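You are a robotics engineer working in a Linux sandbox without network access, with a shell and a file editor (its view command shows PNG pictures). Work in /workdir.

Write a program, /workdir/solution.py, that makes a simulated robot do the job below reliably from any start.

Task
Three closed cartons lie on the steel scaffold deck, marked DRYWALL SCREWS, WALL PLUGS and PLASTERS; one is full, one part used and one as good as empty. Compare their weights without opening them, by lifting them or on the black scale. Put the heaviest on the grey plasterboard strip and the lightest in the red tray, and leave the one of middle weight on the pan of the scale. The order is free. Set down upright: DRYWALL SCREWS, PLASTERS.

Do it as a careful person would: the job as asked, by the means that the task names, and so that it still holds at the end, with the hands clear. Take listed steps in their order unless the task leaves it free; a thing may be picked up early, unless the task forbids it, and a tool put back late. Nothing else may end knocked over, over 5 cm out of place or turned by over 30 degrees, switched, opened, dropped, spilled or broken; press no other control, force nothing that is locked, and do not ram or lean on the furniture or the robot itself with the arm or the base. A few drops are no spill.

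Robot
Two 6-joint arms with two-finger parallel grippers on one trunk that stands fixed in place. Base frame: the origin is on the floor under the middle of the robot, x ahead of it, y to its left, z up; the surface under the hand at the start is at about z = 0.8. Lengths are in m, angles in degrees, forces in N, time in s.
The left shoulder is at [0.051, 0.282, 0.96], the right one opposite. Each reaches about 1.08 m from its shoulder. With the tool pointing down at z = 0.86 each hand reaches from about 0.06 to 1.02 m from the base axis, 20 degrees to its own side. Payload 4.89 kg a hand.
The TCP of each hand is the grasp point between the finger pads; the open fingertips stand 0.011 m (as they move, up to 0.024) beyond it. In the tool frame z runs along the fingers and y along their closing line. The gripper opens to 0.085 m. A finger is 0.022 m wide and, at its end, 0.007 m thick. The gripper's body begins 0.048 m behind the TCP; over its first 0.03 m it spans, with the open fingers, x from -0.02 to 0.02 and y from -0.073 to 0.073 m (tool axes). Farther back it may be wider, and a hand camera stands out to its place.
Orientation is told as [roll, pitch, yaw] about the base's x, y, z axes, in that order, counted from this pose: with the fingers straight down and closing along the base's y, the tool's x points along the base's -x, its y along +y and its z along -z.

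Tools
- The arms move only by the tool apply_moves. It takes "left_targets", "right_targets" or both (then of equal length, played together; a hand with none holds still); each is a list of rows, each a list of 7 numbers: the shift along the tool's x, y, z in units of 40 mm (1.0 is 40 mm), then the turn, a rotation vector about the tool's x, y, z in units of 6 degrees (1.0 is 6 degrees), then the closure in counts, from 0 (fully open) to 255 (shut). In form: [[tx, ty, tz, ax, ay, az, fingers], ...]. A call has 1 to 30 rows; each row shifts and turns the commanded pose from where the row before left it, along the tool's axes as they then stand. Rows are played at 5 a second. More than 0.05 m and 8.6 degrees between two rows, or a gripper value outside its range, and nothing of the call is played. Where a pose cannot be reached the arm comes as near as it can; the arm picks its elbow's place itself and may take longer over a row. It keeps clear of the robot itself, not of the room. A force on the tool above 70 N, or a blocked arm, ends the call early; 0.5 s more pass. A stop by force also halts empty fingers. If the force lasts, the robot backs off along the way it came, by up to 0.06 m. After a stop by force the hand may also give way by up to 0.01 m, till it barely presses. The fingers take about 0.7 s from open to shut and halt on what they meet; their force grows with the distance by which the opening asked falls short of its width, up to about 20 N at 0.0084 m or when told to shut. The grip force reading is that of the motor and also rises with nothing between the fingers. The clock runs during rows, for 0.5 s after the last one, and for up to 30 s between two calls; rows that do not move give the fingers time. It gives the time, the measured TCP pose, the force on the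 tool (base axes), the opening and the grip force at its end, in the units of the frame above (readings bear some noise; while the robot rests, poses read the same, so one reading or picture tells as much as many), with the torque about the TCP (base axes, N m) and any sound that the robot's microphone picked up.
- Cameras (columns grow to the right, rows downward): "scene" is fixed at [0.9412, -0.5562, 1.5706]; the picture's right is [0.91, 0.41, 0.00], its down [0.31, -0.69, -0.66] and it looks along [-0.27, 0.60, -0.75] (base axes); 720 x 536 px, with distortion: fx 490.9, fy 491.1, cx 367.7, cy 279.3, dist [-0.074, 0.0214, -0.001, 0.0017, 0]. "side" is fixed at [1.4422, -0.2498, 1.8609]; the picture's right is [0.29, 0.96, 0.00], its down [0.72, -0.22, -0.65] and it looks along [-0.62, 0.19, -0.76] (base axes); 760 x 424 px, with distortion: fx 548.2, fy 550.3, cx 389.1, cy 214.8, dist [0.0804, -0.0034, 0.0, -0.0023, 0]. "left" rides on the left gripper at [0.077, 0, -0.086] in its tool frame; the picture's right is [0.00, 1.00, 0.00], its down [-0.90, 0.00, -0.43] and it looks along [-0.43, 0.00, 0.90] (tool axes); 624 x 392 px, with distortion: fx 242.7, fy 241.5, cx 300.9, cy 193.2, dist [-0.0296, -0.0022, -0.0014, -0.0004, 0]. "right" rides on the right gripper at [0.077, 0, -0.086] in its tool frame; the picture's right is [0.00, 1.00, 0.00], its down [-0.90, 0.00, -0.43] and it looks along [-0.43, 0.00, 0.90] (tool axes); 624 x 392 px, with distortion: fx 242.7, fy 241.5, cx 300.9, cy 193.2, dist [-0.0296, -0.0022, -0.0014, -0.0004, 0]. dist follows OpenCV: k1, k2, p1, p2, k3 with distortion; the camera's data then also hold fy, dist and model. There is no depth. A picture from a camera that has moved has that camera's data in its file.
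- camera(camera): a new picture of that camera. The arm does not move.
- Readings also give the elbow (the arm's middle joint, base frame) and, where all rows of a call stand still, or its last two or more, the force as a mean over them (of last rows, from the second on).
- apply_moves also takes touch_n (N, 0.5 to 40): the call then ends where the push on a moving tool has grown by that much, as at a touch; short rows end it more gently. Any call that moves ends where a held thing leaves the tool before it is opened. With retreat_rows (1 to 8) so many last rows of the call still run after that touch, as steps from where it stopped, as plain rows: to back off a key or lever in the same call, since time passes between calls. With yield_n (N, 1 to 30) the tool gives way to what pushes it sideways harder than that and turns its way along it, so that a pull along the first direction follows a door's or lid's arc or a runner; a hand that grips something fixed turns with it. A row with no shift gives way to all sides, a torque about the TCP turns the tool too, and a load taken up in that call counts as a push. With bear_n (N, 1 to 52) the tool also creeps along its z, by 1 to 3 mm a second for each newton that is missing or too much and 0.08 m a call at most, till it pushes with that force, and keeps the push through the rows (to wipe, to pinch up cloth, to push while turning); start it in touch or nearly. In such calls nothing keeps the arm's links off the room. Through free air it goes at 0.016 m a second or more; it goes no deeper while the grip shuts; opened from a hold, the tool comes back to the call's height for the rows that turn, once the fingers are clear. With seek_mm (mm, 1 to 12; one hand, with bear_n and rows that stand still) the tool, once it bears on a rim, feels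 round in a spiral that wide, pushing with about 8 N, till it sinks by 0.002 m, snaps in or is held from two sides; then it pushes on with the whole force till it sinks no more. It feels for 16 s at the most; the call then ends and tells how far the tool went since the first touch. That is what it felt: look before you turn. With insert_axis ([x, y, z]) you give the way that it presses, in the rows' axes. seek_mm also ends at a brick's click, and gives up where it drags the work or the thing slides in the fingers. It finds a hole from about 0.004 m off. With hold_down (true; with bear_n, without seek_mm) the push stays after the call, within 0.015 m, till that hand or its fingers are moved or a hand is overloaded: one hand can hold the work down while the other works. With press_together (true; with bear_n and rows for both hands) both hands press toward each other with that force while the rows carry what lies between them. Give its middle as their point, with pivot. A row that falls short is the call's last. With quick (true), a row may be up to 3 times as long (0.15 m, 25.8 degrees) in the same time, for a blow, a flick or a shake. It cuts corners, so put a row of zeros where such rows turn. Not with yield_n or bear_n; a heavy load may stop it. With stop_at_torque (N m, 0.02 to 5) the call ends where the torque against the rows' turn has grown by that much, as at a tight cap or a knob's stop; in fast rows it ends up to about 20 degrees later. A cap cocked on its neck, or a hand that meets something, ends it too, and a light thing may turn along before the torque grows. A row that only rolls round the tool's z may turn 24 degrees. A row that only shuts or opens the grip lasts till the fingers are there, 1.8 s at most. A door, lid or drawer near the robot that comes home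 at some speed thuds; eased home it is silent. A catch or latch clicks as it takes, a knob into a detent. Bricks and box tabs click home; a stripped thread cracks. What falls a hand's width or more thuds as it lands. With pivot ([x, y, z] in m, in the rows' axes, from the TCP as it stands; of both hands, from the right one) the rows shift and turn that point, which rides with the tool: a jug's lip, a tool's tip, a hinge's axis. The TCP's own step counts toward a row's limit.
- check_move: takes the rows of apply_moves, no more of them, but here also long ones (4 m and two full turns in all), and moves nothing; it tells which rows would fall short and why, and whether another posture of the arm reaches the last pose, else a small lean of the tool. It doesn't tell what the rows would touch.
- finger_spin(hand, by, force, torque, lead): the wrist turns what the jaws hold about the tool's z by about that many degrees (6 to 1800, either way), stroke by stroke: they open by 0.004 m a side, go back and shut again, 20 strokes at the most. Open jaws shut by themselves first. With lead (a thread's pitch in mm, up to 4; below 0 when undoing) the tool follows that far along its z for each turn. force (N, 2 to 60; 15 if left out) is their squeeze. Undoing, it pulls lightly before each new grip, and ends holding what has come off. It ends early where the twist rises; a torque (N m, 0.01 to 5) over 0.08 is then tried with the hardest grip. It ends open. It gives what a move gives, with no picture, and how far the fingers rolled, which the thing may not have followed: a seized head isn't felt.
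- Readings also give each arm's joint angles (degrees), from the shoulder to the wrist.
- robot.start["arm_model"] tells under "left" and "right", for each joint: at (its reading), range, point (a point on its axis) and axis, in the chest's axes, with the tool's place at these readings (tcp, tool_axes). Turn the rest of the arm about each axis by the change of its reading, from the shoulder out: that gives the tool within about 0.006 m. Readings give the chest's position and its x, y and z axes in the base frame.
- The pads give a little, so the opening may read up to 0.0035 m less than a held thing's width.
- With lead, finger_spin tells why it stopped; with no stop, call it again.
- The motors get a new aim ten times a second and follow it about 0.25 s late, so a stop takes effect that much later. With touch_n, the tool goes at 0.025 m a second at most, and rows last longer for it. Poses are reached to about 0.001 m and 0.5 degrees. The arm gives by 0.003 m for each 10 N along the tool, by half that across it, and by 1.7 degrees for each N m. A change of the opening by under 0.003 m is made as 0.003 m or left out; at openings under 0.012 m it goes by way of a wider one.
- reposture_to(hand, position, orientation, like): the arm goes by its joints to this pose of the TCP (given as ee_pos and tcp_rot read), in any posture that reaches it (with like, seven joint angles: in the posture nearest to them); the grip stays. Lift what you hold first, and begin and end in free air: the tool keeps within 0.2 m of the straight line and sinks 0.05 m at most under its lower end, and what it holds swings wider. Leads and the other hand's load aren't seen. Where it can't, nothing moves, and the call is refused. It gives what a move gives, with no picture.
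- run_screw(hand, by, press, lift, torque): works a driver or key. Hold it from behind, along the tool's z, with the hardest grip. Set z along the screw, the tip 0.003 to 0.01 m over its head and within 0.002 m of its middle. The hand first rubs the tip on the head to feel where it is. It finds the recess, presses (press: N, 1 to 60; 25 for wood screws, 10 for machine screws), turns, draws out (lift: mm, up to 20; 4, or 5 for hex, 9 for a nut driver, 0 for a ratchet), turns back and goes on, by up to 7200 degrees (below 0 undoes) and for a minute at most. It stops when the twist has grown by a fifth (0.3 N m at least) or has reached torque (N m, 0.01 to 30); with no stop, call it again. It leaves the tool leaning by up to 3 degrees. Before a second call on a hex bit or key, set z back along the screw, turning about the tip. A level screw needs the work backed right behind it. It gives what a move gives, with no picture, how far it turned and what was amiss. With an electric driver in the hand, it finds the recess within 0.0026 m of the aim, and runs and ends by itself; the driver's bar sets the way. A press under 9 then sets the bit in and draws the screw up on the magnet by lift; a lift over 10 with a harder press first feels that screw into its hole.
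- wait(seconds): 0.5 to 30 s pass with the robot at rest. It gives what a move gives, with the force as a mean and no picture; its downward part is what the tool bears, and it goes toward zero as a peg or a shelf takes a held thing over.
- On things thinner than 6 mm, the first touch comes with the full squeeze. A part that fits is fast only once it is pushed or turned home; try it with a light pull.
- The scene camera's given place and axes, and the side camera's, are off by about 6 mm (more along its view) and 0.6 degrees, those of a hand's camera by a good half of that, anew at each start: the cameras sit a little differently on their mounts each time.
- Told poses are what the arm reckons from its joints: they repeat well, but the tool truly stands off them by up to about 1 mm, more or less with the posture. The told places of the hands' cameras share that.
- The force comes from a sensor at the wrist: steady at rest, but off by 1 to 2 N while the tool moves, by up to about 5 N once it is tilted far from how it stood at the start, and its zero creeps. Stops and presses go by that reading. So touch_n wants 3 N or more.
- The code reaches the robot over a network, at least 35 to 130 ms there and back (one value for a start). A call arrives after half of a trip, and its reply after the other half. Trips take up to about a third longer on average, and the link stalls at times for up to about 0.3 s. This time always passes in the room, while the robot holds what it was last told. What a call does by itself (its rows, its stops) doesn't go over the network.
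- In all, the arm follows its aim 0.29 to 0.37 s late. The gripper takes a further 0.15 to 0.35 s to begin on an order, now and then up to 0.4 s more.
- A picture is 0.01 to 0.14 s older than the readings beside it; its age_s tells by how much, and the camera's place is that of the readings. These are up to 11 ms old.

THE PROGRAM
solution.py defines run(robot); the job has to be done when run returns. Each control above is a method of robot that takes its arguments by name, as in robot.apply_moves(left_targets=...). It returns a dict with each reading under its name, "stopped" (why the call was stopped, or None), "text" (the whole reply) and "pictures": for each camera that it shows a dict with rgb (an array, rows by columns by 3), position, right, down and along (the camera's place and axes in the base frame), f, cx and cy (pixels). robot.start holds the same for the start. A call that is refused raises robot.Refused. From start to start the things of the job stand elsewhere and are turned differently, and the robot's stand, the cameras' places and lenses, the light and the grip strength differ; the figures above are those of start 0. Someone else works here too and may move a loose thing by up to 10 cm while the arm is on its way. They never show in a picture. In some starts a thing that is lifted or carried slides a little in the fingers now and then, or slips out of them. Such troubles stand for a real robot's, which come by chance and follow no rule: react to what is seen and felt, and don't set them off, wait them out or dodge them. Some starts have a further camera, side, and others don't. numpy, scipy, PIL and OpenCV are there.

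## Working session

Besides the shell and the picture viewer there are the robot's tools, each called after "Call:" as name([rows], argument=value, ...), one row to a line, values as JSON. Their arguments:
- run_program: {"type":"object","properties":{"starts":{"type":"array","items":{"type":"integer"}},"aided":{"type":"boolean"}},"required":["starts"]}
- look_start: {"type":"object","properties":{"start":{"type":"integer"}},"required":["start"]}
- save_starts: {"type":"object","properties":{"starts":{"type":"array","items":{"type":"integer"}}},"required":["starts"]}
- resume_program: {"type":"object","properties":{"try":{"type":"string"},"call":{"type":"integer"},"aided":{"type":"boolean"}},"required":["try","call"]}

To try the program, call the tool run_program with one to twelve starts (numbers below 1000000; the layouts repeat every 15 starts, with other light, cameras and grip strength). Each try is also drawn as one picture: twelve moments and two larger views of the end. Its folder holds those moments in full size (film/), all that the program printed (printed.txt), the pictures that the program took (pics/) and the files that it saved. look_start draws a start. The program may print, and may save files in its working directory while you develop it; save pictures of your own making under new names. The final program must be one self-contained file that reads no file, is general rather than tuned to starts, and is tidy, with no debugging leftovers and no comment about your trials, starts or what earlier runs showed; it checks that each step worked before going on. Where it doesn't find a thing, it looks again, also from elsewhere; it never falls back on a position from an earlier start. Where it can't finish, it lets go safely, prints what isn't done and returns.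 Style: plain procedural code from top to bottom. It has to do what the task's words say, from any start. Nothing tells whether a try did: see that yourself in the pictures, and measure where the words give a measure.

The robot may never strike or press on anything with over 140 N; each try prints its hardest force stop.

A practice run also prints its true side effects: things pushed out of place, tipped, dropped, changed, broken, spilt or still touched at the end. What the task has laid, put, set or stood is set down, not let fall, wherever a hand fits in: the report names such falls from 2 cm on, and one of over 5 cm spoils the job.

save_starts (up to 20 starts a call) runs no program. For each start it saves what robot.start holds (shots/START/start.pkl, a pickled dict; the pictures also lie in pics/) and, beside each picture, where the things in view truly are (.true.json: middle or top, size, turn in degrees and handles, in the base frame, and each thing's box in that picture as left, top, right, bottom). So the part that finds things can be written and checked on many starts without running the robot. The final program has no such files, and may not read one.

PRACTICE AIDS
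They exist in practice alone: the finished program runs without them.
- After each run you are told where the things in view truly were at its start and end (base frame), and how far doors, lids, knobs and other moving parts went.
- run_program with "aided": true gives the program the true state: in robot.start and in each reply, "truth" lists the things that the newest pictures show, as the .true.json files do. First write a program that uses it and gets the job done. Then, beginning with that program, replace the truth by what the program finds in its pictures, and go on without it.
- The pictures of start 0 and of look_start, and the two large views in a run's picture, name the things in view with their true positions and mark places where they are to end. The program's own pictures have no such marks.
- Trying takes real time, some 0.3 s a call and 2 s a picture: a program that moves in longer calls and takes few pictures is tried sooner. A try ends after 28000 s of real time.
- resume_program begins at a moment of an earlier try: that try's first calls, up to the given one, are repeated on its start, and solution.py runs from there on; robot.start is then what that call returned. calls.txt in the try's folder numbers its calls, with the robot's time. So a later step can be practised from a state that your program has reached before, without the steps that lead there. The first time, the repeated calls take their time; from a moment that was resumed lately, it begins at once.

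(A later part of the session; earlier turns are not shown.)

```bash
cd /workdir; grep -n "SCENARIO" runs/009_start53/trace.txt; awk '/SCENARIO/{f=1} f' runs/009_start53/trace.txt | cut -c1-230 | head -110
```

```text
30:SCENARIO set DRYWALL SCREWS ('on', 'plasterboard strip', 0, -0.052, 0)
SCENARIO set DRYWALL SCREWS ('on', 'plasterboard strip', 0, -0.052, 0)
  32 68.4 r move<travel<go_to_station [0.7795, -0.2209, 1.1189] [0.2, -0.2, 0.0] F [0.2, 0.3, 0.3] w 0.0851 0.0   
  34 71.4 l move<travel<go_to_station [0.7797, 0.2203, 1.1202] [-0.1, 0.2, 0.0] F [0.1, -0.1, 0.8] w 0.0851 0.0   
  36 73.7 r move<travel<go_to_station [0.56, -0.2206, 1.1502] [0.2, -0.2, 0.0] F [0.5, 0.0, 0.6] w 0.0851 0.0   
  38 76.0 l move<travel<go_to_station [0.5604, 0.2202, 1.1493] [0.3, -0.1, 0.0] F [0.3, -0.2, 0.4] w 0.0851 0.0   
SURVEY DRYWAL [ 0.3 -1.3 -1.3] y-1.0 t11/11 | WALL P [-0.7 -1.5  0. ] y0.1 t0/0 | PLASTE [ 0.1 -4.9  0. ] y-0.4 t0/0 | plaste [-0.1 -1.9 -2. ] y2.6 t0/1 | scale [3.5 3.2 0. ] y-0.3 t0/0 | red tr [ 2.  -1.6  0. ] y0.2 t0/0 16.7s
NEXT_JOB WALL PLUGS right -> None goal [ 0.491 -0.158  0.83 ] tool [0. 0. 5.] cost 0.01 grasp [0. 0. 0.] room 0.0145 0.0s
  42 95.4 l move<travel<go_to_station [0.5593, 0.4599, 1.0588] [-0.1, 0.0, 0.0] F [0.3, -0.5, 0.5] w 0.0851 0.0   
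  43 97.8 r move<travel<approach [0.4902, -0.1581, 0.9244] [-0.2, 0.3, 5.0] F [0.4, -0.3, 1.2] w 0.0851 0.1   
LOOK_CLOSELY True WALL P [-0.2  0.3  0. ] y0.0 t0/0 | DRYWAL [ 0.3 -1.3 -1.3] y-1.0 t11/11 | PLASTE [ 0.1 -4.9  0. ] y-0.4 t0/0 0.4s
  45 100.6 r move<approach [0.492, -0.1559, 0.892] [-0.2, 0.3, 5.0] F [0.2, -0.1, 0.8] w 0.0851 0.1   
LOOK_CLOSELY True WALL P [0.1 0.5 0. ] y0.0 t0/0 | DRYWAL [ 0.3 -1.3 -1.3] y-1.0 t11/11 | PLASTE [ 0.1 -4.9  0. ] y-0.4 t0/0 0.4s
  47 102.5 r move<pick_up [0.4918, -0.1549, 0.892] [0.3, -0.2, 5.0] F [0.5, -0.1, 0.8] w 0.0851 0.1   
  48 108.0 r move<pick_up [0.4921, -0.1549, 0.831] [0.3, -0.2, 5.0] F [0.7, -0.3, 1.0] w 0.0851 0.1   
  49 109.3 r load_on<pick_up [0.4921, -0.1549, 0.8311] [0.3, -0.2, 5.0] F [0.6, 0.1, 0.9] w 0.0851 0.0   
  50 110.6 r set_jaws<pick_up [0.4921, -0.1552, 0.8314] [-0.3, -0.2, 5.0] F [-0.1, 0.5, 3.4] w 0.0744 15.6   
  51 112.3 r move<move_up<pick_up [0.4918, -0.1553, 0.8345] [0.2, -0.2, 5.0] F [0.6, -0.2, -4.5] w 0.0739 14.4 held [-0.  0.  1.] tilt 0  
  52 113.6 r load_on<pick_up [0.4918, -0.1553, 0.8345] [0.2, -0.2, 5.0] F [0.7, -0.2, -4.6] w 0.0739 13.8 held [-0.  0.  1.] tilt 0  
  53 115.3 r set_jaws<pick_up [0.4918, -0.1553, 0.8345] [0.2, -0.2, 5.0] F [0.8, -0.3, -4.8] w 0.0736 25.6 held [-0.  0.  1.] tilt 0  
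  54 117.2 r move<move_up<pick_up [0.492, -0.1554, 0.8621] [0.2, -0.2, 5.0] F [0.5, -0.2, -5.1] w 0.0736 25.9 held [ 0. -1.  2.] tilt 0  
  55 118.8 r move<move_up<pick_up [0.492, -0.1554, 0.8571] [0.2, -0.2, 5.0] F [0.4, -0.2, -4.2] w 0.0736 25.7 held [ 0. -1.  2.] tilt 0  
  56 120.2 r load_on<pick_up [0.492, -0.1554, 0.8572] [0.2, -0.2, 5.0] F [0.4, 0.2, -4.2] w 0.0736 25.3 held [ 0. -1.  2.] tilt 0  
WALL PLUGS weighs 5.0 N
  57 122.0 r move<lower [0.4925, -0.1552, 0.8451] [-0.3, 0.3, 5.0] F [0.7, 0.0, -3.9] w 0.0736 25.8 held [ 1. -1.  2.] tilt 0  
  58 124.5 r move<lower [0.4924, -0.1554, 0.832] [-0.3, 0.3, 5.0] F [0.5, 0.2, -4.2] w 0.0736 25.6 held [ 0. -1.  2.] tilt 0 stopped in row 10 (right hand): the force on the tool changed by as mu 
LOWER 0.0019 0.0s
  59 125.8 r set_jaws<let_go<do_job [0.4924, -0.1554, 0.8321] [-0.3, 0.3, 5.0] F [0.5, 0.1, 0.5] w 0.0851 0.1 held [ 0. -1.  2.] tilt 0  
  60 127.9 r move<let_go<do_job [0.4921, -0.1555, 0.8966] [-0.3, 0.1, 5.0] F [0.4, -0.2, 0.4] w 0.0851 0.0   
LOOK_CLOSELY True WALL P [0.2 0.9 0. ] y-0.1 t0/0 | DRYWAL [ 0.3 -1.3 -1.3] y-1.0 t11/11 | PLASTE [ 0.1 -4.9  0. ] y-0.4 t0/0 0.5s
NEXT_JOB PLASTERS right -> None goal [0.515 0.146 0.83 ] tool [0. 0. 9.] cost 0.02 grasp [0.    0.    0.005] room 0.0158 0.0s
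  62 130.1 r move<travel<approach [0.4922, -0.1555, 0.9239] [-0.3, 0.1, 5.0] F [0.8, -0.3, 0.2] w 0.0851 0.1   
  63 132.7 r move<travel<approach [0.513, 0.147, 0.9257] [0.2, 0.0, 8.6] F [0.4, -0.4, 0.5] w 0.0851 0.0   
LOOK_CLOSELY True PLASTE [-0.4 -0.6  0. ] y-0.4 t0/0 | DRYWAL [ 0.3 -1.3 -1.3] y-1.0 t11/11 | WALL P [0.2 0.9 0. ] y-0.1 t0/0 0.3s
  65 135.4 r move<approach [0.5152, 0.1493, 0.8916] [0.2, 0.0, 9.1] F [0.5, 0.0, 1.0] w 0.0544 0.1   
LOOK_CLOSELY True PLASTE [-0.1 -0.1  0. ] y-0.4 t0/0 | DRYWAL [ 0.3 -1.3 -1.3] y-1.0 t11/11 | WALL P [0.2 0.9 0. ] y-0.1 t0/0 0.3s
  67 137.2 r move<pick_up [0.5153, 0.1517, 0.8919] [-0.3, 0.0, 8.6] F [0.7, -0.3, 0.8] w 0.0544 0.0   
  68 142.3 r move<pick_up [0.5154, 0.1515, 0.8351] [0.2, 0.0, 8.6] F [0.6, -0.2, 0.9] w 0.0544 0.0   
  69 143.7 r load_on<pick_up [0.5154, 0.1515, 0.8352] [0.2, 0.0, 8.6] F [0.7, -0.1, 1.0] w 0.0544 0.2   
  70 145.0 r set_jaws<pick_up [0.5154, 0.1515, 0.8352] [0.2, 0.0, 8.6] F [0.6, -0.2, 1.2] w 0.0397 13.9   
  71 146.6 r move<move_up<pick_up [0.5153, 0.1514, 0.8401] [0.2, 0.0, 8.6] F [0.7, 0.1, 0.3] w 0.0397 13.6 held [ 0. -0. -0.] tilt 0  
  72 148.0 r load_on<pick_up [0.5153, 0.1514, 0.84] [0.2, 0.0, 8.6] F [0.4, -0.1, 0.4] w 0.0397 13.1 held [ 0. -0. -0.] tilt 0  
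  73 149.8 r move<move_up<pick_up [0.5154, 0.1512, 0.8659] [0.2, 0.0, 8.6] F [0.4, -0.1, 0.1] w 0.0397 13.1 held [ 0. -0. -1.] tilt 0  
  74 151.5 r move<move_up<pick_up [0.5153, 0.1513, 0.8612] [0.2, 0.0, 8.6] F [0.7, -0.3, 0.6] w 0.0397 13.4 held [ 0. -0. -0.] tilt 0  
  75 152.9 r load_on<pick_up [0.5153, 0.1513, 0.8613] [0.2, 0.0, 8.6] F [0.8, -0.1, 0.7] w 0.0397 13.7 held [ 0. -0. -0.] tilt 0  
PLASTERS weighs 0.4 N
  76 154.7 r move<lower [0.5153, 0.1512, 0.8507] [0.2, 0.0, 8.6] F [0.6, -0.2, 0.8] w 0.0397 13.6 held [ 0. -0.  0.] tilt 0  
  77 157.6 r move<lower [0.515, 0.1512, 0.8353] [-0.2, -0.1, 8.6] F [0.3, -0.1, 1.9] w 0.0397 12.9 held [ 0. -0. -0.] tilt 0 stopped in row 11 (right hand): the force on the tool changed by as mu 
LOWER -0.0002 0.0s
  78 158.8 r set_jaws<let_go<do_job [0.515, 0.1511, 0.8353] [-0.2, -0.1, 8.6] F [0.4, 0.0, 1.4] w 0.0544 0.0 held [ 0. -0. -0.] tilt 0  
  79 160.9 r move<let_go<do_job [0.5142, 0.1513, 0.9005] [-0.2, -0.1, 8.6] F [0.7, 0.1, 0.3] w 0.0544 0.0   
LOOK_CLOSELY True PLASTE [-0.5 -0.1  0. ] y-0.7 t0/0 | DRYWAL [ 0.3 -1.3 -1.3] y-1.0 t11/11 | WALL P [0.2 0.9 0. ] y-0.1 t0/0 0.4s
NEXT_JOB DRYWALL SCREWS right -> None goal [0.692 0.058 0.84 ] tool [  0. -15.  60.] cost 11.35 grasp [0.   0.   0.01] room 0.0299 0.2s
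  81 163.4 r move<travel<approach [0.5145, 0.151, 0.9541] [-0.2, -0.1, 8.6] F [0.5, 0.1, 0.3] w 0.0851 0.0   
  82 166.7 r move<travel<approach [0.833, -0.0122, 0.9545] [10.6, -13.0, 55.8] F [0.0, 0.0, 0.2] w 0.0851 0.1   
LOOK_CLOSELY True DRYWAL [-0.3  0.3 -1.3] y-1.0 t11/11 | WALL P [0.2 0.9 0. ] y-0.1 t0/0 | PLASTE [-0.5 -0.1  0. ] y-0.7 t0/0 0.1s
  84 169.0 r move<approach [0.8451, -0.016, 0.9293] [10.6, -13.0, 56.3] F [-0.1, -0.1, 0.5] w 0.0851 0.1   
LOOK_CLOSELY True DRYWAL [-0.5  0.2 -1.3] y-0.9 t11/11 | WALL P [0.2 0.9 0. ] y-0.1 t0/0 | PLASTE [-0.5 -0.1  0. ] y-0.7 t0/0 0.1s
  86 170.6 r move<pick_up [0.8441, -0.016, 0.9287] [10.9, -13.4, 56.7] F [0.1, -0.3, 0.3] w 0.0851 0.1   
  87 176.6 r move<pick_up [0.8322, -0.0097, 0.859] [11.0, -12.7, 56.2] F [0.2, -0.3, 0.4] w 0.0851 0.2   
  88 178.0 r load_on<pick_up [0.8322, -0.0097, 0.859] [11.0, -12.7, 56.2] F [0.4, -0.6, 0.4] w 0.0851 0.0   
  89 179.5 r set_jaws<pick_up [0.8328, -0.0099, 0.8622] [10.9, -12.7, 56.3] F [1.0, -2.5, 5.4] w 0.0749 20.9   
  90 181.1 r move<move_up<pick_up [0.8327, -0.01, 0.8628] [11.1, -12.8, 56.0] F [0.9, -0.9, -1.3] w 0.0744 15.5 held [-1. -1.  3.] tilt 11  
  91 182.5 r load_on<pick_up [0.8327, -0.01, 0.863] [11.0, -12.8, 56.0] F [0.4, -1.0, -1.8] w 0.0744 15.2 held [-1. -1.  3.] tilt 11  
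  92 184.3 r set_jaws<pick_up [0.8328, -0.01, 0.8631] [10.8, -12.8, 56.0] F [0.5, -0.3, -0.3] w 0.0739 26.1 held [-1. -1.  3.] tilt 11  
   !! moved plasterboard strip [0.772, 0.03, 0.81] -123.0 -> [0.766, 0.035, 0.81] -123.0 1 apply_moves
  93 187.9 r move<move_up<pick_up [0.8326, -0.0091, 0.8874] [10.8, -12.8, 56.0] F [0.1, -0.3, -4.5] w 0.0739 26.0 held [ 5. -0. 27.] tilt 10  
  94 190.4 r move<move_up<pick_up [0.8326, -0.0096, 0.8871] [10.8, -12.9, 56.0] F [-0.2, -0.6, 3.1] w 0.0739 26.7 held [ 6. -0. 27.] tilt 10  
  95 191.7 r load_on<pick_up [0.8326, -0.0096, 0.8871] [10.8, -12.9, 56.0] F [-0.1, -0.4, 3.3] w 0.0739 26.1 held [ 6. -0. 27.] tilt 10  
DRYWALL SCREWS weighs 0.0 N
  96 193.6 r move<travel<carry [0.8324, -0.0096, 0.9452] [10.8, -12.8, 56.0] F [0.4, -0.4, -11.0] w 0.0739 25.8 held [ 6. -0. 27.] tilt 10  
  97 196.1 r move<travel<carry [0.6921, 0.0581, 0.9487] [0.5, -15.1, 60.2] F [0.6, -0.1, -10.7] w 0.0739 25.6 held [ 5. -0. 27.] tilt 1  
  98 198.5 r move<lower [0.6925, 0.0582, 0.918] [-0.2, -14.8, 60.2] F [0.5, -0.4, -10.5] w 0.0736 25.7 held [ 7.  0. 31.] tilt 0 stopped in row 9 (right hand): the force on the tool changed by as muc 
LOWER 0.0679 0.0s
  99 200.2 r move<travel<put_down [0.6918, 0.0578, 0.9484] [-0.2, -14.8, 60.2] F [0.5, -0.1, -10.7] w 0.0736 26.2 held [ 6. -0. 31.] tilt 1  
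  100 202.6 r move<travel<put_down [0.8329, -0.0098, 0.9476] [10.6, -13.3, 56.2] F [-0.1, -0.2, -10.7] w 0.0736 25.9 held [ 8. -1. 35.] tilt 10  
  101 205.9 r move<lower [0.8339, -0.0094, 0.8963] [11.0, -12.8, 56.1] F [0.1, -0.5, -7.3] w 0.0736 25.8 held [ 8. -1. 36.] tilt 10 stopped in row 14 (right hand): the force on the tool changed by as mu 
LOWER 0.0376 0.0s
PUT_DOWN False 0.0s
  102 207.2 r set_jaws<let_go<do_job [0.8339, -0.0093, 0.8965] [11.0, -12.9, 56.1] F [0.0, -0.4, 0.3] w 0.0851 0.0 held [ 9. -1. 36.] tilt 10  
  103 209.3 r move<let_go<do_job [0.8439, -0.0163, 0.9609] [11.0, -12.8, 56.1] F [-0.1, -0.1, 0.1] w 0.0851 0.1   
  104 212.8 r move<travel<go_to_station [0.7799, -0.2199, 1.1196] [0.2, -0.4, 0.1] F [0.6, 0.0, 0.5] w 0.0851 0.1   
  106 215.7 l move<travel<go_to_station [0.7797, 0.2198, 1.1199] [-0.2, 0.0, 0.0] F [0.0, 0.4, -0.2] w 0.0851 0.0   
  108 218.0 r move<travel<go_to_station [0.5599, -0.2198, 1.1518] [0.1, 0.2, 0.1] F [1.0, -0.1, 0.8] w 0.0851 0.2   
  110 220.3 l move<travel<go_to_station [0.5603, 0.2201, 1.1501] [0.1, 0.1, 0.0] F [0.7, 0.1, 0.5] w 0.0851 0.1   
SURVEY DRYWAL [ 1.  -0.9 -2.4] y-0.9 t10/10 | WALL P [0.2 3.4 0. ] y-0.2 t0/0 | PLASTE [-0.3 -4.7  0. ] y-0.7 t0/0 | plaste [ 7.9 -7.9 -2. ] y2.6 t0/1 | scale [3.5 3.2 0. ] y-0.3 t0/0 | red tr [ 2.  -1.6  0. ] y0.2 t0/0 17.5s
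NEXT_JOB PLASTERS left -> scale goal [0.574 0.341 0.848] tool [ 0.  0. -0.] cost 0.45 grasp [0.    0.    0.005] room 0.0158 0.1s
  114 240.4 r move<travel<go_to_station [0.5589, -0.4609, 1.0609] [-0.3, 0.2, 0.1] F [0.7, 0.5, 0.7] w 0.0851 0.0   
  115 242.9 l move<travel<approach [0.5151, 0.1473, 0.9241] [0.2, -0.1, 8.3] F [0.9, 0.3, -0.4] w 0.0851 0.0   
LOOK_CLOSELY True PLASTE [ 0.4 -0.6  0. ] y-0.5 t0/0 | DRYWAL [ 1.  -0.9 -2.4] y-0.9 t10/10 | WALL P [0.2 3.4 0. ] y-0.2 t0/0 0.3s
  117 245.5 l move<approach [0.5158, 0.1502, 0.8918] [-0.3, 0.0, 8.3] F [-0.2, -0.5, 0.4] w 0.0544 0.0   
LOOK_CLOSELY True PLASTE [ 0.8 -0.4  0. ] y-0.6 t0/0 | DRYWAL [ 1.  -0.9 -2.4] y-0.9 t10/10 | WALL P [0.2 3.4 0. ] y-0.2 t0/0 0.3s
  119 247.4 l move<pick_up [0.5158, 0.15, 0.8918] [0.2, 0.0, 8.8] F [0.0, -0.8, 0.5] w 0.0544 0.1   
  120 252.4 l move<pick_up [0.5156, 0.1502, 0.8349] [0.2, 0.0, 8.3] F [0.4, 0.6, 0.1] w 0.0544 0.1   
  121 253.8 l load_on<pick_up [0.5156, 0.1502, 0.835] [0.2, 0.0, 8.3] F [0.6, 0.3, 0.3] w 0.0544 0.2   
  122 255.3 l set_jaws<pick_up [0.5156, 0.1503, 0.8351] [-0.3, 0.0, 8.3] F [0.5, -0.1, 0.5] w 0.0397 10.3   
  123 257.9 l move<travel<carry [0.5157, 0.1497, 0.9255] [0.1, -0.2, 8.3] F [-0.3, 0.3, -0.4] w 0.0392 13.2 held [1. 0. 8.] tilt 1  
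  124 260.6 l move<travel<carry [0.573, 0.3416, 0.925] [0.0, 0.1, -0.2] F [-0.3, -1.1, 0.6] w 0.0392 13.6 held [1. 0. 8.] tilt 0  
  128 264.9 l move<lower [0.574, 0.3413, 0.8684] [0.0, 0.1, -0.2] F [0.2, 0.1, 0.7] w 0.0392 12.5 held [1. 1. 8.] tilt 0  
  129 266.8 l move<lower [0.5745, 0.3416, 0.8611] [0.0, 0.1, -0.2] F [-0.2, -0.1, 1.5] w 0.0392 12.8 held [0. 0. 8.] tilt 0 stopped in row 7 (left hand): the force on the tool changed by as much 
LOWER 0.0076 0.0s
  130 268.1 l set_jaws<let_go<do_job [0.5745, 0.3415, 0.8611] [0.0, 0.1, -0.2] F [0.0, 0.4, 0.7] w 0.0544 0.0 held [0. 0. 8.] tilt 0  
  131 270.1 l move<let_go<do_job [0.5737, 0.3415, 0.9261] [0.0, 0.1, -0.2] F [-0.2, -0.2, -0.4] w 0.0544 0.0   
LOOK_CLOSELY True PLASTE [ 0.9 -1.   0. ] y-0.7 t0/0 | DRYWAL [ 1.  -0.9 -2.4] y-0.9 t10/10 | WALL P [0.2 3.4 0. ] y-0.2 t0/0 0.3s
NEXT_JOB DRYWALL SCREWS right -> red tray goal [ 0.782 -0.242  0.845] tool [ -0. -15.   0.] cost 1.80 grasp [0.   0.   0.01] room 0.0280 0.0s
  133 272.1 l move<travel<go_to_station [0.574, 0.3415, 0.9332] [0.0, 0.1, -0.2] F [-0.2, 0.1, 0.1] w 0.0544 0.1   
  134 274.1 l move<travel<go_to_station [0.5601, 0.4604, 1.0595] [-0.2, -0.2, -0.2] F [0.2, -0.4, 1.0] w 0.0544 0.0   
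  135 278.0 r move<travel<approach [0.829, -0.0074, 0.9443] [9.7, -13.4, 55.8] F [0.3, -0.5, 0.6] w 0.0851 0.1   
LOOK_CLOSELY True DRYWAL [ 0.4  0.6 -2.4] y-0.9 t10/10 | WALL P [0.2 3.4 0. ] y-0.2 t0/0 | PLASTE [ 0.9 -1.   0. ] y-0.7 t0/0 0.1s
  137 280.1 r move<approach [0.8383, -0.0121, 0.9266] [9.7, -12.7, 55.2] F [-0.3, 0.0, 0.7] w 0.0851 0.0   
LOOK_CLOSELY True DRYWAL [ 0.3  0.9 -2.4] y-0.9 t10/10 | WALL P [0.2 3.4 0. ] y-0.2 t0/0 | PLASTE [ 0.9 -1.   0. ] y-0.7 t0/0 0.1s
```

```bash
cd /workdir; awk '/SCENARIO/{f=1} f' runs/009_start50/trace.txt | grep -v "go_to_station\|load_on" | sed 's/| WALL P.*//' | cut -c1-210 | grep -n "" | sed -n '1,150p' | grep -v "PLASTE \["
```

```text
1:SCENARIO set DRYWALL SCREWS ('roll', 52)
2:SURVEY DRYWAL [ 1.2 -1.   0.5] y0.4 t90/90 
3:NEXT_JOB PLASTERS right -> None goal [0.648 0.146 0.83 ] tool [0. 0. 5.] cost 0.01 grasp [0.    0.    0.005] room 0.0158 0.0s
4:  43 103.8 r move<travel<approach [0.6483, 0.1457, 0.9247] [0.2, 0.0, 4.7] F [-0.1, -0.1, -0.2] w 0.0853 0.0   
6:  45 106.5 r move<approach [0.6474, 0.1463, 0.8918] [0.2, 0.0, 4.7] F [-0.4, 0.5, 0.3] w 0.0543 0.1   
8:  47 108.3 r move<pick_up [0.6476, 0.1462, 0.892] [-0.5, -0.2, 4.7] F [-0.1, 0.5, -0.3] w 0.0543 0.1   
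9:  48 113.5 r move<pick_up [0.6476, 0.1465, 0.8352] [0.0, -0.1, 4.7] F [-0.2, 0.2, 0.6] w 0.0543 0.0   
10:  50 116.3 r set_jaws<pick_up [0.6477, 0.1465, 0.8354] [0.2, 0.4, 4.7] F [-0.3, 0.2, 0.1] w 0.0397 6.8   
11:  51 118.1 r move<move_up<pick_up [0.6483, 0.1462, 0.8398] [0.2, 0.4, 4.7] F [-0.5, -0.3, -0.5] w 0.0397 6.6 held [ 2. -0. -1.] tilt 0  
12:  53 121.3 r move<move_up<pick_up [0.6485, 0.1462, 0.8665] [0.2, 0.3, 4.7] F [-0.2, 0.4, -1.0] w 0.0397 6.6 held [ 2. -0.  0.] tilt 0  
13:  54 123.1 r move<move_up<pick_up [0.648, 0.1457, 0.861] [0.2, 0.4, 4.7] F [0.1, 0.1, -0.8] w 0.0397 6.3 held [ 3.  1. -0.] tilt 0  
14:PLASTERS weighs 0.9 N
15:  56 126.4 r move<lower [0.6472, 0.1468, 0.8508] [0.0, -0.1, 4.7] F [-0.2, -0.1, 0.1] w 0.0397 6.6 held [ 2.  0. -1.] tilt 0  
16:  57 129.3 r move<lower [0.6475, 0.1471, 0.8351] [0.0, -0.2, 4.7] F [-0.3, 0.5, 0.8] w 0.0397 9.8 held [ 3.  0. -0.] tilt 0 stopped in row 12 (right hand): the force on the tool changed by as mu 
17:LOWER -0.0004 0.0s
18:  58 130.6 r set_jaws<let_go<do_job [0.6474, 0.1472, 0.8351] [0.0, -0.2, 4.7] F [-0.3, 0.6, 0.1] w 0.0537 0.0 held [ 2. -0. -0.] tilt 0  
19:  59 132.8 r move<let_go<do_job [0.6472, 0.1469, 0.9] [0.0, -0.2, 4.7] F [-0.2, 0.3, -0.7] w 0.0537 0.1   
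21:NEXT_JOB WALL PLUGS right -> None goal [ 0.565 -0.17   0.83 ] tool [  0.   0. -17.] cost 0.04 grasp [0. 0. 0.] room 0.0145 0.0s
22:  61 134.7 r move<travel<approach [0.647, 0.1469, 0.9235] [0.0, -0.1, 4.7] F [0.0, 0.1, -0.7] w 0.0853 0.1   
23:  62 137.6 r move<travel<approach [0.565, -0.1713, 0.923] [0.2, -0.4, -16.4] F [-0.2, 0.4, -0.3] w 0.0853 0.0   
25:  64 140.3 r move<approach [0.5649, -0.1709, 0.8916] [0.1, 0.2, -16.8] F [0.0, 0.1, 0.1] w 0.0853 0.1   
27:  66 142.4 r move<pick_up [0.5637, -0.1704, 0.8916] [-0.2, 0.2, -17.1] F [0.1, -0.4, 0.0] w 0.0853 0.1   
28:  67 147.9 r move<pick_up [0.5639, -0.1707, 0.831] [-0.2, -0.3, -17.1] F [0.5, -0.2, 0.4] w 0.0853 0.1   
29:  69 151.2 r set_jaws<pick_up [0.5639, -0.1706, 0.8313] [-0.2, -0.3, -17.1] F [-0.1, -0.6, 1.5] w 0.0745 10.2   
30:  70 153.0 r move<move_up<pick_up [0.5635, -0.1709, 0.8341] [-0.2, -0.3, -17.1] F [0.0, -0.1, -5.1] w 0.0745 9.8 held [2. 0. 1.] tilt 0  
31:  72 155.5 r set_jaws<pick_up [0.5636, -0.1709, 0.8346] [-0.2, -0.3, -17.1] F [0.2, -0.1, -5.0] w 0.0737 33.7 held [2. 0. 1.] tilt 0  
32:  73 157.4 r move<move_up<pick_up [0.5635, -0.1708, 0.8619] [-0.2, -0.3, -17.1] F [-0.1, 0.1, -5.4] w 0.0737 33.3 held [2. 0. 2.] tilt 0  
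33:  74 159.2 r move<move_up<pick_up [0.5634, -0.1709, 0.857] [-0.2, -0.3, -17.1] F [-0.5, -0.2, -4.7] w 0.0737 32.9 held [2. 0. 1.] tilt 0  
34:WALL PLUGS weighs 5.5 N
35:  76 162.4 r move<lower [0.5636, -0.171, 0.8449] [0.3, 0.1, -16.6] F [0.0, 0.6, -4.5] w 0.0737 33.7 held [2. 0. 1.] tilt 1  
36:  77 165.2 r move<lower [0.564, -0.171, 0.8317] [0.1, -0.1, -16.7] F [0.1, 0.1, -4.7] w 0.0737 33.1 held [2. 0. 2.] tilt 0 stopped in row 11 (right hand): the force on the tool changed by as mu 
37:LOWER 0.0016 0.0s
38:  78 166.5 r set_jaws<let_go<do_job [0.5641, -0.1711, 0.8318] [0.1, -0.1, -16.7] F [-0.3, 0.2, -0.3] w 0.0848 0.0 held [2. 0. 2.] tilt 0  
39:  79 168.6 r move<let_go<do_job [0.5639, -0.1711, 0.8967] [0.1, -0.1, -16.7] F [-0.1, 0.3, -0.4] w 0.0848 0.0   
41:NEXT_JOB PLASTERS right -> None goal [0.657 0.139 0.83 ] tool [ 0.  0. -0.] cost 13.04 grasp [0.    0.    0.005] room 0.0158 0.9s
42:  81 171.7 r move<travel<approach [0.5641, -0.1709, 0.9237] [0.1, -0.2, -16.7] F [-0.2, 0.2, -0.8] w 0.0848 0.1   
43:  82 174.7 r move<travel<approach [0.6476, 0.1473, 0.9238] [0.1, 0.2, 4.6] F [-0.4, 0.4, 0.1] w 0.0848 0.1   
45:  84 177.3 r move<approach [0.6479, 0.1474, 0.8921] [0.1, 0.1, 4.5] F [-0.2, 0.4, 0.1] w 0.054 0.0   
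47:  86 179.2 r move<pick_up [0.6479, 0.1475, 0.8922] [0.1, 0.1, 4.5] F [-0.4, 0.3, -0.1] w 0.054 0.0   
48:  87 184.3 r move<pick_up [0.6479, 0.1471, 0.836] [-0.1, -0.3, 4.5] F [-0.1, 0.4, 0.4] w 0.054 0.1   
49:  89 187.2 r set_jaws<pick_up [0.6479, 0.1471, 0.8362] [-0.1, -0.3, 4.5] F [-0.2, 0.1, 0.5] w 0.0397 7.7   
50:  90 189.4 r move<travel<carry [0.6476, 0.1466, 0.9248] [-0.1, -0.3, 4.5] F [-0.4, 0.4, -0.9] w 0.0397 7.8 held [ 3. -0.  0.] tilt 0  
51:  91 190.9 r move<travel<carry [0.6573, 0.1393, 0.9263] [0.1, 0.2, 0.1] F [-0.4, 0.5, -0.7] w 0.0397 6.7 held [ 3. -0.  1.] tilt 0  
52:  92 195.4 r move<lower [0.6575, 0.1392, 0.8509] [-0.1, -0.1, -0.3] F [-0.6, 0.3, -0.1] w 0.0397 7.5 held [ 3. -0.  0.] tilt 0  
53:  93 198.2 r move<lower [0.6577, 0.1393, 0.8361] [-0.1, -0.2, -0.3] F [-0.4, 0.2, 1.1] w 0.0397 7.4 held [ 3. -0.  1.] tilt 0 stopped in row 11 (right hand): the force on the tool changed by as mu 
54:LOWER 0.0006 0.0s
55:  94 199.6 r set_jaws<let_go<do_job [0.6577, 0.1393, 0.8361] [-0.1, -0.2, -0.3] F [0.0, 0.4, 0.2] w 0.054 0.1 held [ 3. -0.  1.] tilt 0  
56:  95 201.7 r move<let_go<do_job [0.6577, 0.1391, 0.9016] [-0.1, -0.2, -0.3] F [-0.1, 0.3, -0.6] w 0.054 0.1   
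58:NEXT_JOB DRYWALL SCREWS right -> None goal [0.557 0.019 0.865] tool [-0. 45. 60.] cost 46.68 grasp [0.   0.03 0.  ] room 0.0158 0.7s
59:  97 204.5 r move<travel<approach [0.6577, 0.1391, 0.927] [-0.1, -0.2, -0.3] F [-0.2, 0.5, -0.3] w 0.0853 0.0   
60:  98 208.7 r move<travel<approach [0.5584, 0.02, 0.9379] [-0.1, -44.7, 58.3] F [-1.2, 1.4, -0.1] w 0.0853 0.1   
61:LOOK_CLOSELY True DRYWAL [0.8 4.3 0.5] y-0.1 t90/90 
62:  100 211.1 r move<approach [0.5595, 0.0242, 0.9068] [0.0, -45.2, 58.1] F [-1.1, 0.9, 0.3] w 0.0848 0.0   
63:LOOK_CLOSELY True DRYWAL [1.4 4.3 0.5] y-0.1 t90/90 
64:  102 212.7 r move<pick_up [0.5605, 0.0236, 0.9068] [0.0, -45.2, 57.6] F [-1.2, 1.0, 0.5] w 0.0848 0.1   
65:  103 216.8 r move<pick_up [0.5603, 0.0238, 0.8673] [-0.1, -44.7, 58.2] F [-1.5, 0.3, 0.0] w 0.0848 0.2   
66:  105 219.5 r set_jaws<pick_up [0.5606, 0.0234, 0.8676] [-0.3, -44.7, 58.3] F [0.4, -0.7, 0.8] w 0.0797 8.9   
67:  106 221.3 r move<move_up<pick_up [0.5602, 0.0249, 0.8689] [0.2, -44.8, 58.0] F [-1.3, 0.8, -11.0] w 0.0791 10.0 held [ 2. -1. -2.] tilt 90  
68:  108 223.9 r set_jaws<pick_up [0.5605, 0.0248, 0.8698] [0.2, -44.8, 58.0] F [-1.0, 1.3, -9.9] w 0.0783 33.6 held [ 3. -0. -2.] tilt 90  
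69:  109 225.9 r move<move_up<pick_up [0.5605, 0.024, 0.8978] [0.2, -44.8, 57.9] F [-1.4, 0.7, -11.1] w 0.0783 34.2 held [ 2.  0. -1.] tilt 90  
70:  110 227.6 r move<move_up<pick_up [0.5603, 0.024, 0.8928] [0.2, -44.8, 58.0] F [-0.8, 0.8, -10.8] w 0.0783 33.7 held [ 2. -0. -1.] tilt 90  
71:DRYWALL SCREWS weighs 10.9 N
72:  112 230.7 r move<travel<carry [0.5605, 0.0246, 0.984] [-0.2, -44.7, 58.2] F [-1.3, 0.7, -0.2] w 0.0732 0.0 held [83.  0. 83.] tilt 90 stopped in row 7 (right hand): the held thing left the tool; the comma 
73:PUT_DOWN False 0.0s
74:  113 231.8 r set_jaws<let_go<do_job [0.5606, 0.0247, 0.9841] [-0.2, -44.7, 58.2] F [-1.3, 0.8, -0.6] w 0.0853 0.1 held [83.  1. 83.] tilt 90  
75:  114 233.9 r move<let_go<do_job [0.5605, 0.0248, 1.0495] [-0.2, -44.7, 58.2] F [-1.2, 1.1, -0.6] w 0.0853 0.1   
76:SURVEY DRYWAL [ 0.8 -0.9  0.5] y0.1 t90/90 
77:NEXT_JOB PLASTERS right -> red tray goal [ 0.835 -0.241  0.835] tool [0. 0. 0.] cost 0.42 grasp [0.    0.    0.005] room 0.0157 0.1s
78:  126 270.6 r move<travel<approach [0.659, 0.1374, 0.9227] [-0.2, -0.3, -0.4] F [-0.5, 0.2, 0.5] w 0.0853 0.0   
80:  128 273.2 r move<approach [0.6576, 0.1387, 0.8922] [0.0, 0.2, -0.4] F [-0.1, 0.1, 0.0] w 0.0543 0.0   
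82:  130 275.2 r move<pick_up [0.6564, 0.14, 0.8921] [-0.2, -0.3, -0.4] F [0.1, -0.1, -0.2] w 0.0543 0.0   
83:  131 280.3 r move<pick_up [0.6565, 0.1398, 0.8348] [0.0, 0.2, -0.4] F [0.0, 0.4, 0.7] w 0.0543 0.1   
84:  133 283.0 r set_jaws<pick_up [0.6565, 0.1398, 0.8349] [0.0, 0.2, -0.4] F [0.0, 0.5, 1.0] w 0.0397 6.7   
85:  134 285.1 r move<travel<carry [0.6567, 0.1399, 0.9265] [0.0, 0.2, -0.4] F [-0.4, 0.2, -0.8] w 0.0397 6.6 held [3. 0. 0.] tilt 0  
86:  135 289.5 r move<travel<carry [0.8334, -0.242, 0.9241] [0.2, 0.2, 0.1] F [-0.7, 1.0, -0.2] w 0.0397 10.1 held [ 2. -0.  4.] tilt 1  
87:  139 294.1 r move<lower [0.8346, -0.2403, 0.8556] [0.0, 0.0, 0.5] F [-0.1, 0.4, 0.5] w 0.0397 10.3 held [3. 0. 3.] tilt 1  
88:  140 296.9 r move<lower [0.8354, -0.2402, 0.8424] [0.0, 0.0, 0.5] F [-0.2, 0.2, 0.8] w 0.0397 10.2 held [2. 0. 3.] tilt 0 stopped in row 11 (right hand): the force on the tool changed by as mu 
89:LOWER 0.0019 0.0s
90:  141 298.2 r set_jaws<let_go<do_job [0.8354, -0.2402, 0.8424] [0.0, 0.0, 0.5] F [-0.2, -0.1, 0.5] w 0.0537 0.0 held [2. 0. 3.] tilt 0  
91:  142 300.4 r move<let_go<do_job [0.8348, -0.24, 0.9077] [0.0, -0.1, 0.5] F [-0.6, 0.1, 0.1] w 0.0537 0.0   
93:NEXT_JOB WALL PLUGS left -> scale goal [0.62  0.336 0.848] tool [ 0.  0. -0.] cost 2.81 grasp [0. 0. 0.] room 0.0145 0.1s
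94:  146 309.9 l move<travel<approach [0.5647, -0.1705, 0.9294] [-0.1, -0.2, -16.5] F [0.2, 0.3, -0.6] w 0.0853 0.0   
96:  148 312.8 l move<approach [0.5621, -0.1714, 0.8924] [-0.1, 0.2, -16.1] F [0.0, -0.1, 0.2] w 0.0853 0.0   
98:  150 314.9 l move<pick_up [0.5621, -0.1714, 0.8924] [-0.1, 0.2, -16.1] F [0.1, -0.3, 0.3] w 0.0853 0.0   
99:  151 320.4 l move<pick_up [0.562, -0.1717, 0.8292] [0.4, -0.3, -16.6] F [0.1, 0.0, -0.2] w 0.0853 0.0   
100:  153 323.1 l set_jaws<pick_up [0.5621, -0.1713, 0.8296] [0.4, -0.4, -16.5] F [-0.7, -0.3, 0.2] w 0.0745 10.4   
101:  154 325.1 l set_jaws<pick_up [0.5622, -0.171, 0.8301] [0.4, -0.4, -16.5] F [-1.1, 0.5, 1.3] w 0.0737 33.4 held [ 0. -0. -0.] tilt 0  
102:  155 327.2 l move<travel<carry [0.5622, -0.1709, 0.9199] [0.4, -0.3, -16.5] F [0.2, -0.1, -5.6] w 0.0732 33.7 held [ 0. -0. -0.] tilt 0  
103:  156 332.2 l move<travel<carry [0.6215, 0.3355, 0.9197] [-0.4, 0.1, -0.6] F [0.2, -0.2, -5.0] w 0.0732 33.0 held [1. 0. 1.] tilt 1  
104:  160 336.5 l move<lower [0.6199, 0.3367, 0.8626] [0.1, -0.1, -0.1] F [0.3, 0.3, -4.9] w 0.0732 33.6 held [-0.  0.  0.] tilt 1  
105:  161 339.3 l move<lower [0.6204, 0.337, 0.8487] [0.0, -0.1, -0.1] F [-1.0, -0.6, -3.8] w 0.0737 32.9 held [ 0. -0. -0.] tilt 1 stopped in row 11 (left hand): the force on the tool changed by as muc 
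106:LOWER 0.0006 0.0s
107:  162 340.6 l set_jaws<let_go<do_job [0.6204, 0.3371, 0.8488] [0.0, -0.1, -0.1] F [0.0, -0.2, -0.6] w 0.0853 0.1 held [ 0. -0.  1.] tilt 0  
108:  163 342.8 l move<let_go<do_job [0.6204, 0.3369, 0.9134] [0.0, -0.1, -0.1] F [0.0, -0.1, -0.7] w 0.0853 0.1   
110:NEXT_JOB DRYWALL SCREWS left -> None goal [0.557 0.019 0.865] tool [-0. 45. 60.] cost 46.68 grasp [0.   0.03 0.  ] room 0.0488 1.5s
111:  165 346.1 l move<travel<approach [0.6202, 0.3368, 0.9324] [0.0, -0.1, -0.1] F [-0.1, 0.2, -0.3] w 0.0853 0.1   
112:  166 350.4 l move<travel<approach [0.5592, 0.0216, 0.9366] [0.3, -45.2, 59.7] F [0.5, 0.3, -1.1] w 0.0853 0.1   
113:LOOK_CLOSELY True DRYWAL [0.4 0.8 0.5] y-0.3 t90/90 
114:  168 352.8 l move<approach [0.5605, 0.025, 0.9069] [0.3, -44.6, 59.3] F [0.0, -0.2, -1.2] w 0.0853 0.0   
115:LOOK_CLOSELY True DRYWAL [0.1 0.6 0.5] y-0.2 t90/90 
116:  170 354.4 l move<pick_up [0.56, 0.0241, 0.907] [-0.3, -45.2, 60.2] F [0.0, -0.2, -1.3] w 0.0853 0.0   
117:  171 358.6 l move<pick_up [0.5596, 0.0243, 0.8673] [-0.3, -45.2, 60.2] F [0.4, -0.2, -1.2] w 0.0853 0.0   
118:  173 361.2 l set_jaws<pick_up [0.5595, 0.0241, 0.8675] [-0.2, -45.2, 60.2] F [2.3, -1.0, -1.1] w 0.0797 10.6   
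119:  174 362.6 l set_jaws<pick_up [0.5593, 0.0242, 0.8677] [-0.2, -45.2, 60.0] F [-1.9, -2.5, -1.1] w 0.0783 34.2 held [1. 0. 0.] tilt 90  
120:  175 364.9 l move<travel<carry [0.5604, 0.024, 0.9831] [-0.2, -45.2, 60.0] F [0.6, -0.4, -12.7] w 0.0783 33.8 held [ 0.  0. -0.] tilt 90  
121:  176 368.9 l move<travel<carry [0.5727, 0.0451, 0.9841] [0.0, 44.7, 59.7] F [0.4, 0.6, -10.1] w 0.0783 33.5 held [ 0. -0.  0.] tilt 90  
122:  177 374.4 l move<lower [0.5725, 0.0452, 0.8796] [0.4, 45.2, 60.5] F [-0.6, 0.9, -10.6] w 0.0783 33.5 held [-0. -0.  1.] tilt 90  
123:  178 377.1 l move<lower [0.5726, 0.0456, 0.8655] [0.3, 45.1, 60.5] F [-0.2, 0.4, -9.2] w 0.0783 33.7 held [-1. -0.  0.] tilt 90 stopped in row 11 (left hand): the force on the tool changed by as muc 
124:LOWER 0.0005 0.0s
125:  179 378.5 l set_jaws<let_go<do_job [0.572, 0.0445, 0.8656] [0.3, 45.1, 60.5] F [-0.1, 0.3, 0.7] w 0.0853 0.0 held [-1. -0. -0.] tilt 90  
126:  180 380.6 l move<let_go<do_job [0.5718, 0.045, 0.9303] [0.4, 45.1, 60.5] F [0.1, 0.5, 0.1] w 0.0853 0.0   
127:SURVEY DRYWAL [ 1.5 -1.1  0. ] y112.3 t90/90 
128:NEXT_JOB DRYWALL SCREWS left -> plasterboard strip goal [0.823 0.026 0.856] tool [ -0. -45.  60.] cost 3.93 grasp [-0.035  0.     0.   ] room 0.0815 0.1s
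129:  193 422.1 l move<travel<approach [0.5588, 0.0173, 0.9825] [-0.1, 44.8, -29.4] F [0.1, 2.8, 0.8] w 0.0853 0.1   
130:LOOK_CLOSELY True DRYWAL [ 1.5 -1.1  0. ] y112.3 t90/90 
131:  195 424.2 l move<approach [0.5598, 0.018, 0.962] [-0.1, 44.7, -29.4] F [-0.3, 2.5, 1.0] w 0.0853 0.1   
132:LOOK_CLOSELY True DRYWAL [ 1.5 -1.1  0. ] y112.3 t90/90 
133:  197 425.9 l move<pick_up [0.5591, 0.0183, 0.9619] [-0.2, 45.3, -29.5] F [-0.4, 2.7, 1.0] w 0.0853 0.0   
134:   !! moved DRYWALL SCREWS [0.558, 0.019, 0.865] -16.0 -> [0.558, 0.019, 0.865] -4.0 90 apply_moves
135:  198 430.5 l move<pick_up [0.5593, 0.0179, 0.9117] [-0.2, 45.2, -29.5] F [-0.1, 2.4, 0.9] w 0.0853 0.2  stopped in row 20 (left hand): the force on the tool changed by as muc 
136:PICK_UP False 0.0s
137:   !! moved DRYWALL SCREWS [0.558, 0.019, 0.865] -4.0 -> [0.558, 0.019, 0.865] -99.0 90 apply_moves
138:  199 431.4 l set_jaws<let_go<do_job [0.5592, 0.0179, 0.9119] [-0.2, 45.3, -29.5] F [-0.3, 2.3, 0.6] w 0.0853 0.3   
139:  200 433.6 l move<let_go<do_job [0.559, 0.0181, 0.9769] [0.5, 45.2, -29.0] F [-0.2, 2.2, 0.1] w 0.0853 0.2   
140:SURVEY DRYWAL [ 1.4 -1.2  0. ] y154.4 t90/90 
141:NEXT_JOB DRYWALL SCREWS left -> plasterboard strip goal [0.823 0.026 0.856] tool [ -0. -45.  60.] cost 5.13 grasp [-0.059  0.     0.   ] room 0.1055 0.1s
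142:  213 475.5 l move<travel<approach [0.5599, 0.0188, 0.9932] [0.6, 45.0, -28.8] F [0.0, 3.1, 0.7] w 0.0853 0.1   
143:LOOK_CLOSELY True DRYWAL [ 1.4 -1.2  0. ] y154.4 t90/90 
144:  215 477.9 l move<approach [0.5595, 0.0183, 0.962] [-0.1, 45.0, -29.3] F [-0.2, 2.7, 1.0] w 0.0853 0.1   
145:LOOK_CLOSELY True DRYWAL [ 1.4 -1.2  0. ] y154.4 t90/90 
146:  217 479.7 l move<pick_up [0.559, 0.0173, 0.9619] [-0.1, 45.0, -29.3] F [-0.2, 2.6, 1.3] w 0.0853 0.0   
147:  218 483.6 l move<pick_up [0.5599, 0.0168, 0.924] [-0.1, 45.0, -29.3] F [0.0, 2.8, 0.8] w 0.0853 0.0   
148:   !! moved DRYWALL SCREWS [0.558, 0.019, 0.865] -96.0 -> [0.557, 0.019, 0.865] 50.0 90 apply_moves
149:  220 486.4 l set_jaws<pick_up [0.5601, 0.0172, 0.9243] [-0.1, 45.0, -29.3] F [-0.3, 2.6, 0.8] w 0.0745 10.5   
150:  221 487.7 l set_jaws<pick_up [0.5604, 0.0171, 0.9245] [-0.1, 45.1, -29.3] F [-0.1, 2.6, 0.8] w 0.0737 34.1 held [2. 0. 3.] tilt 90  
```

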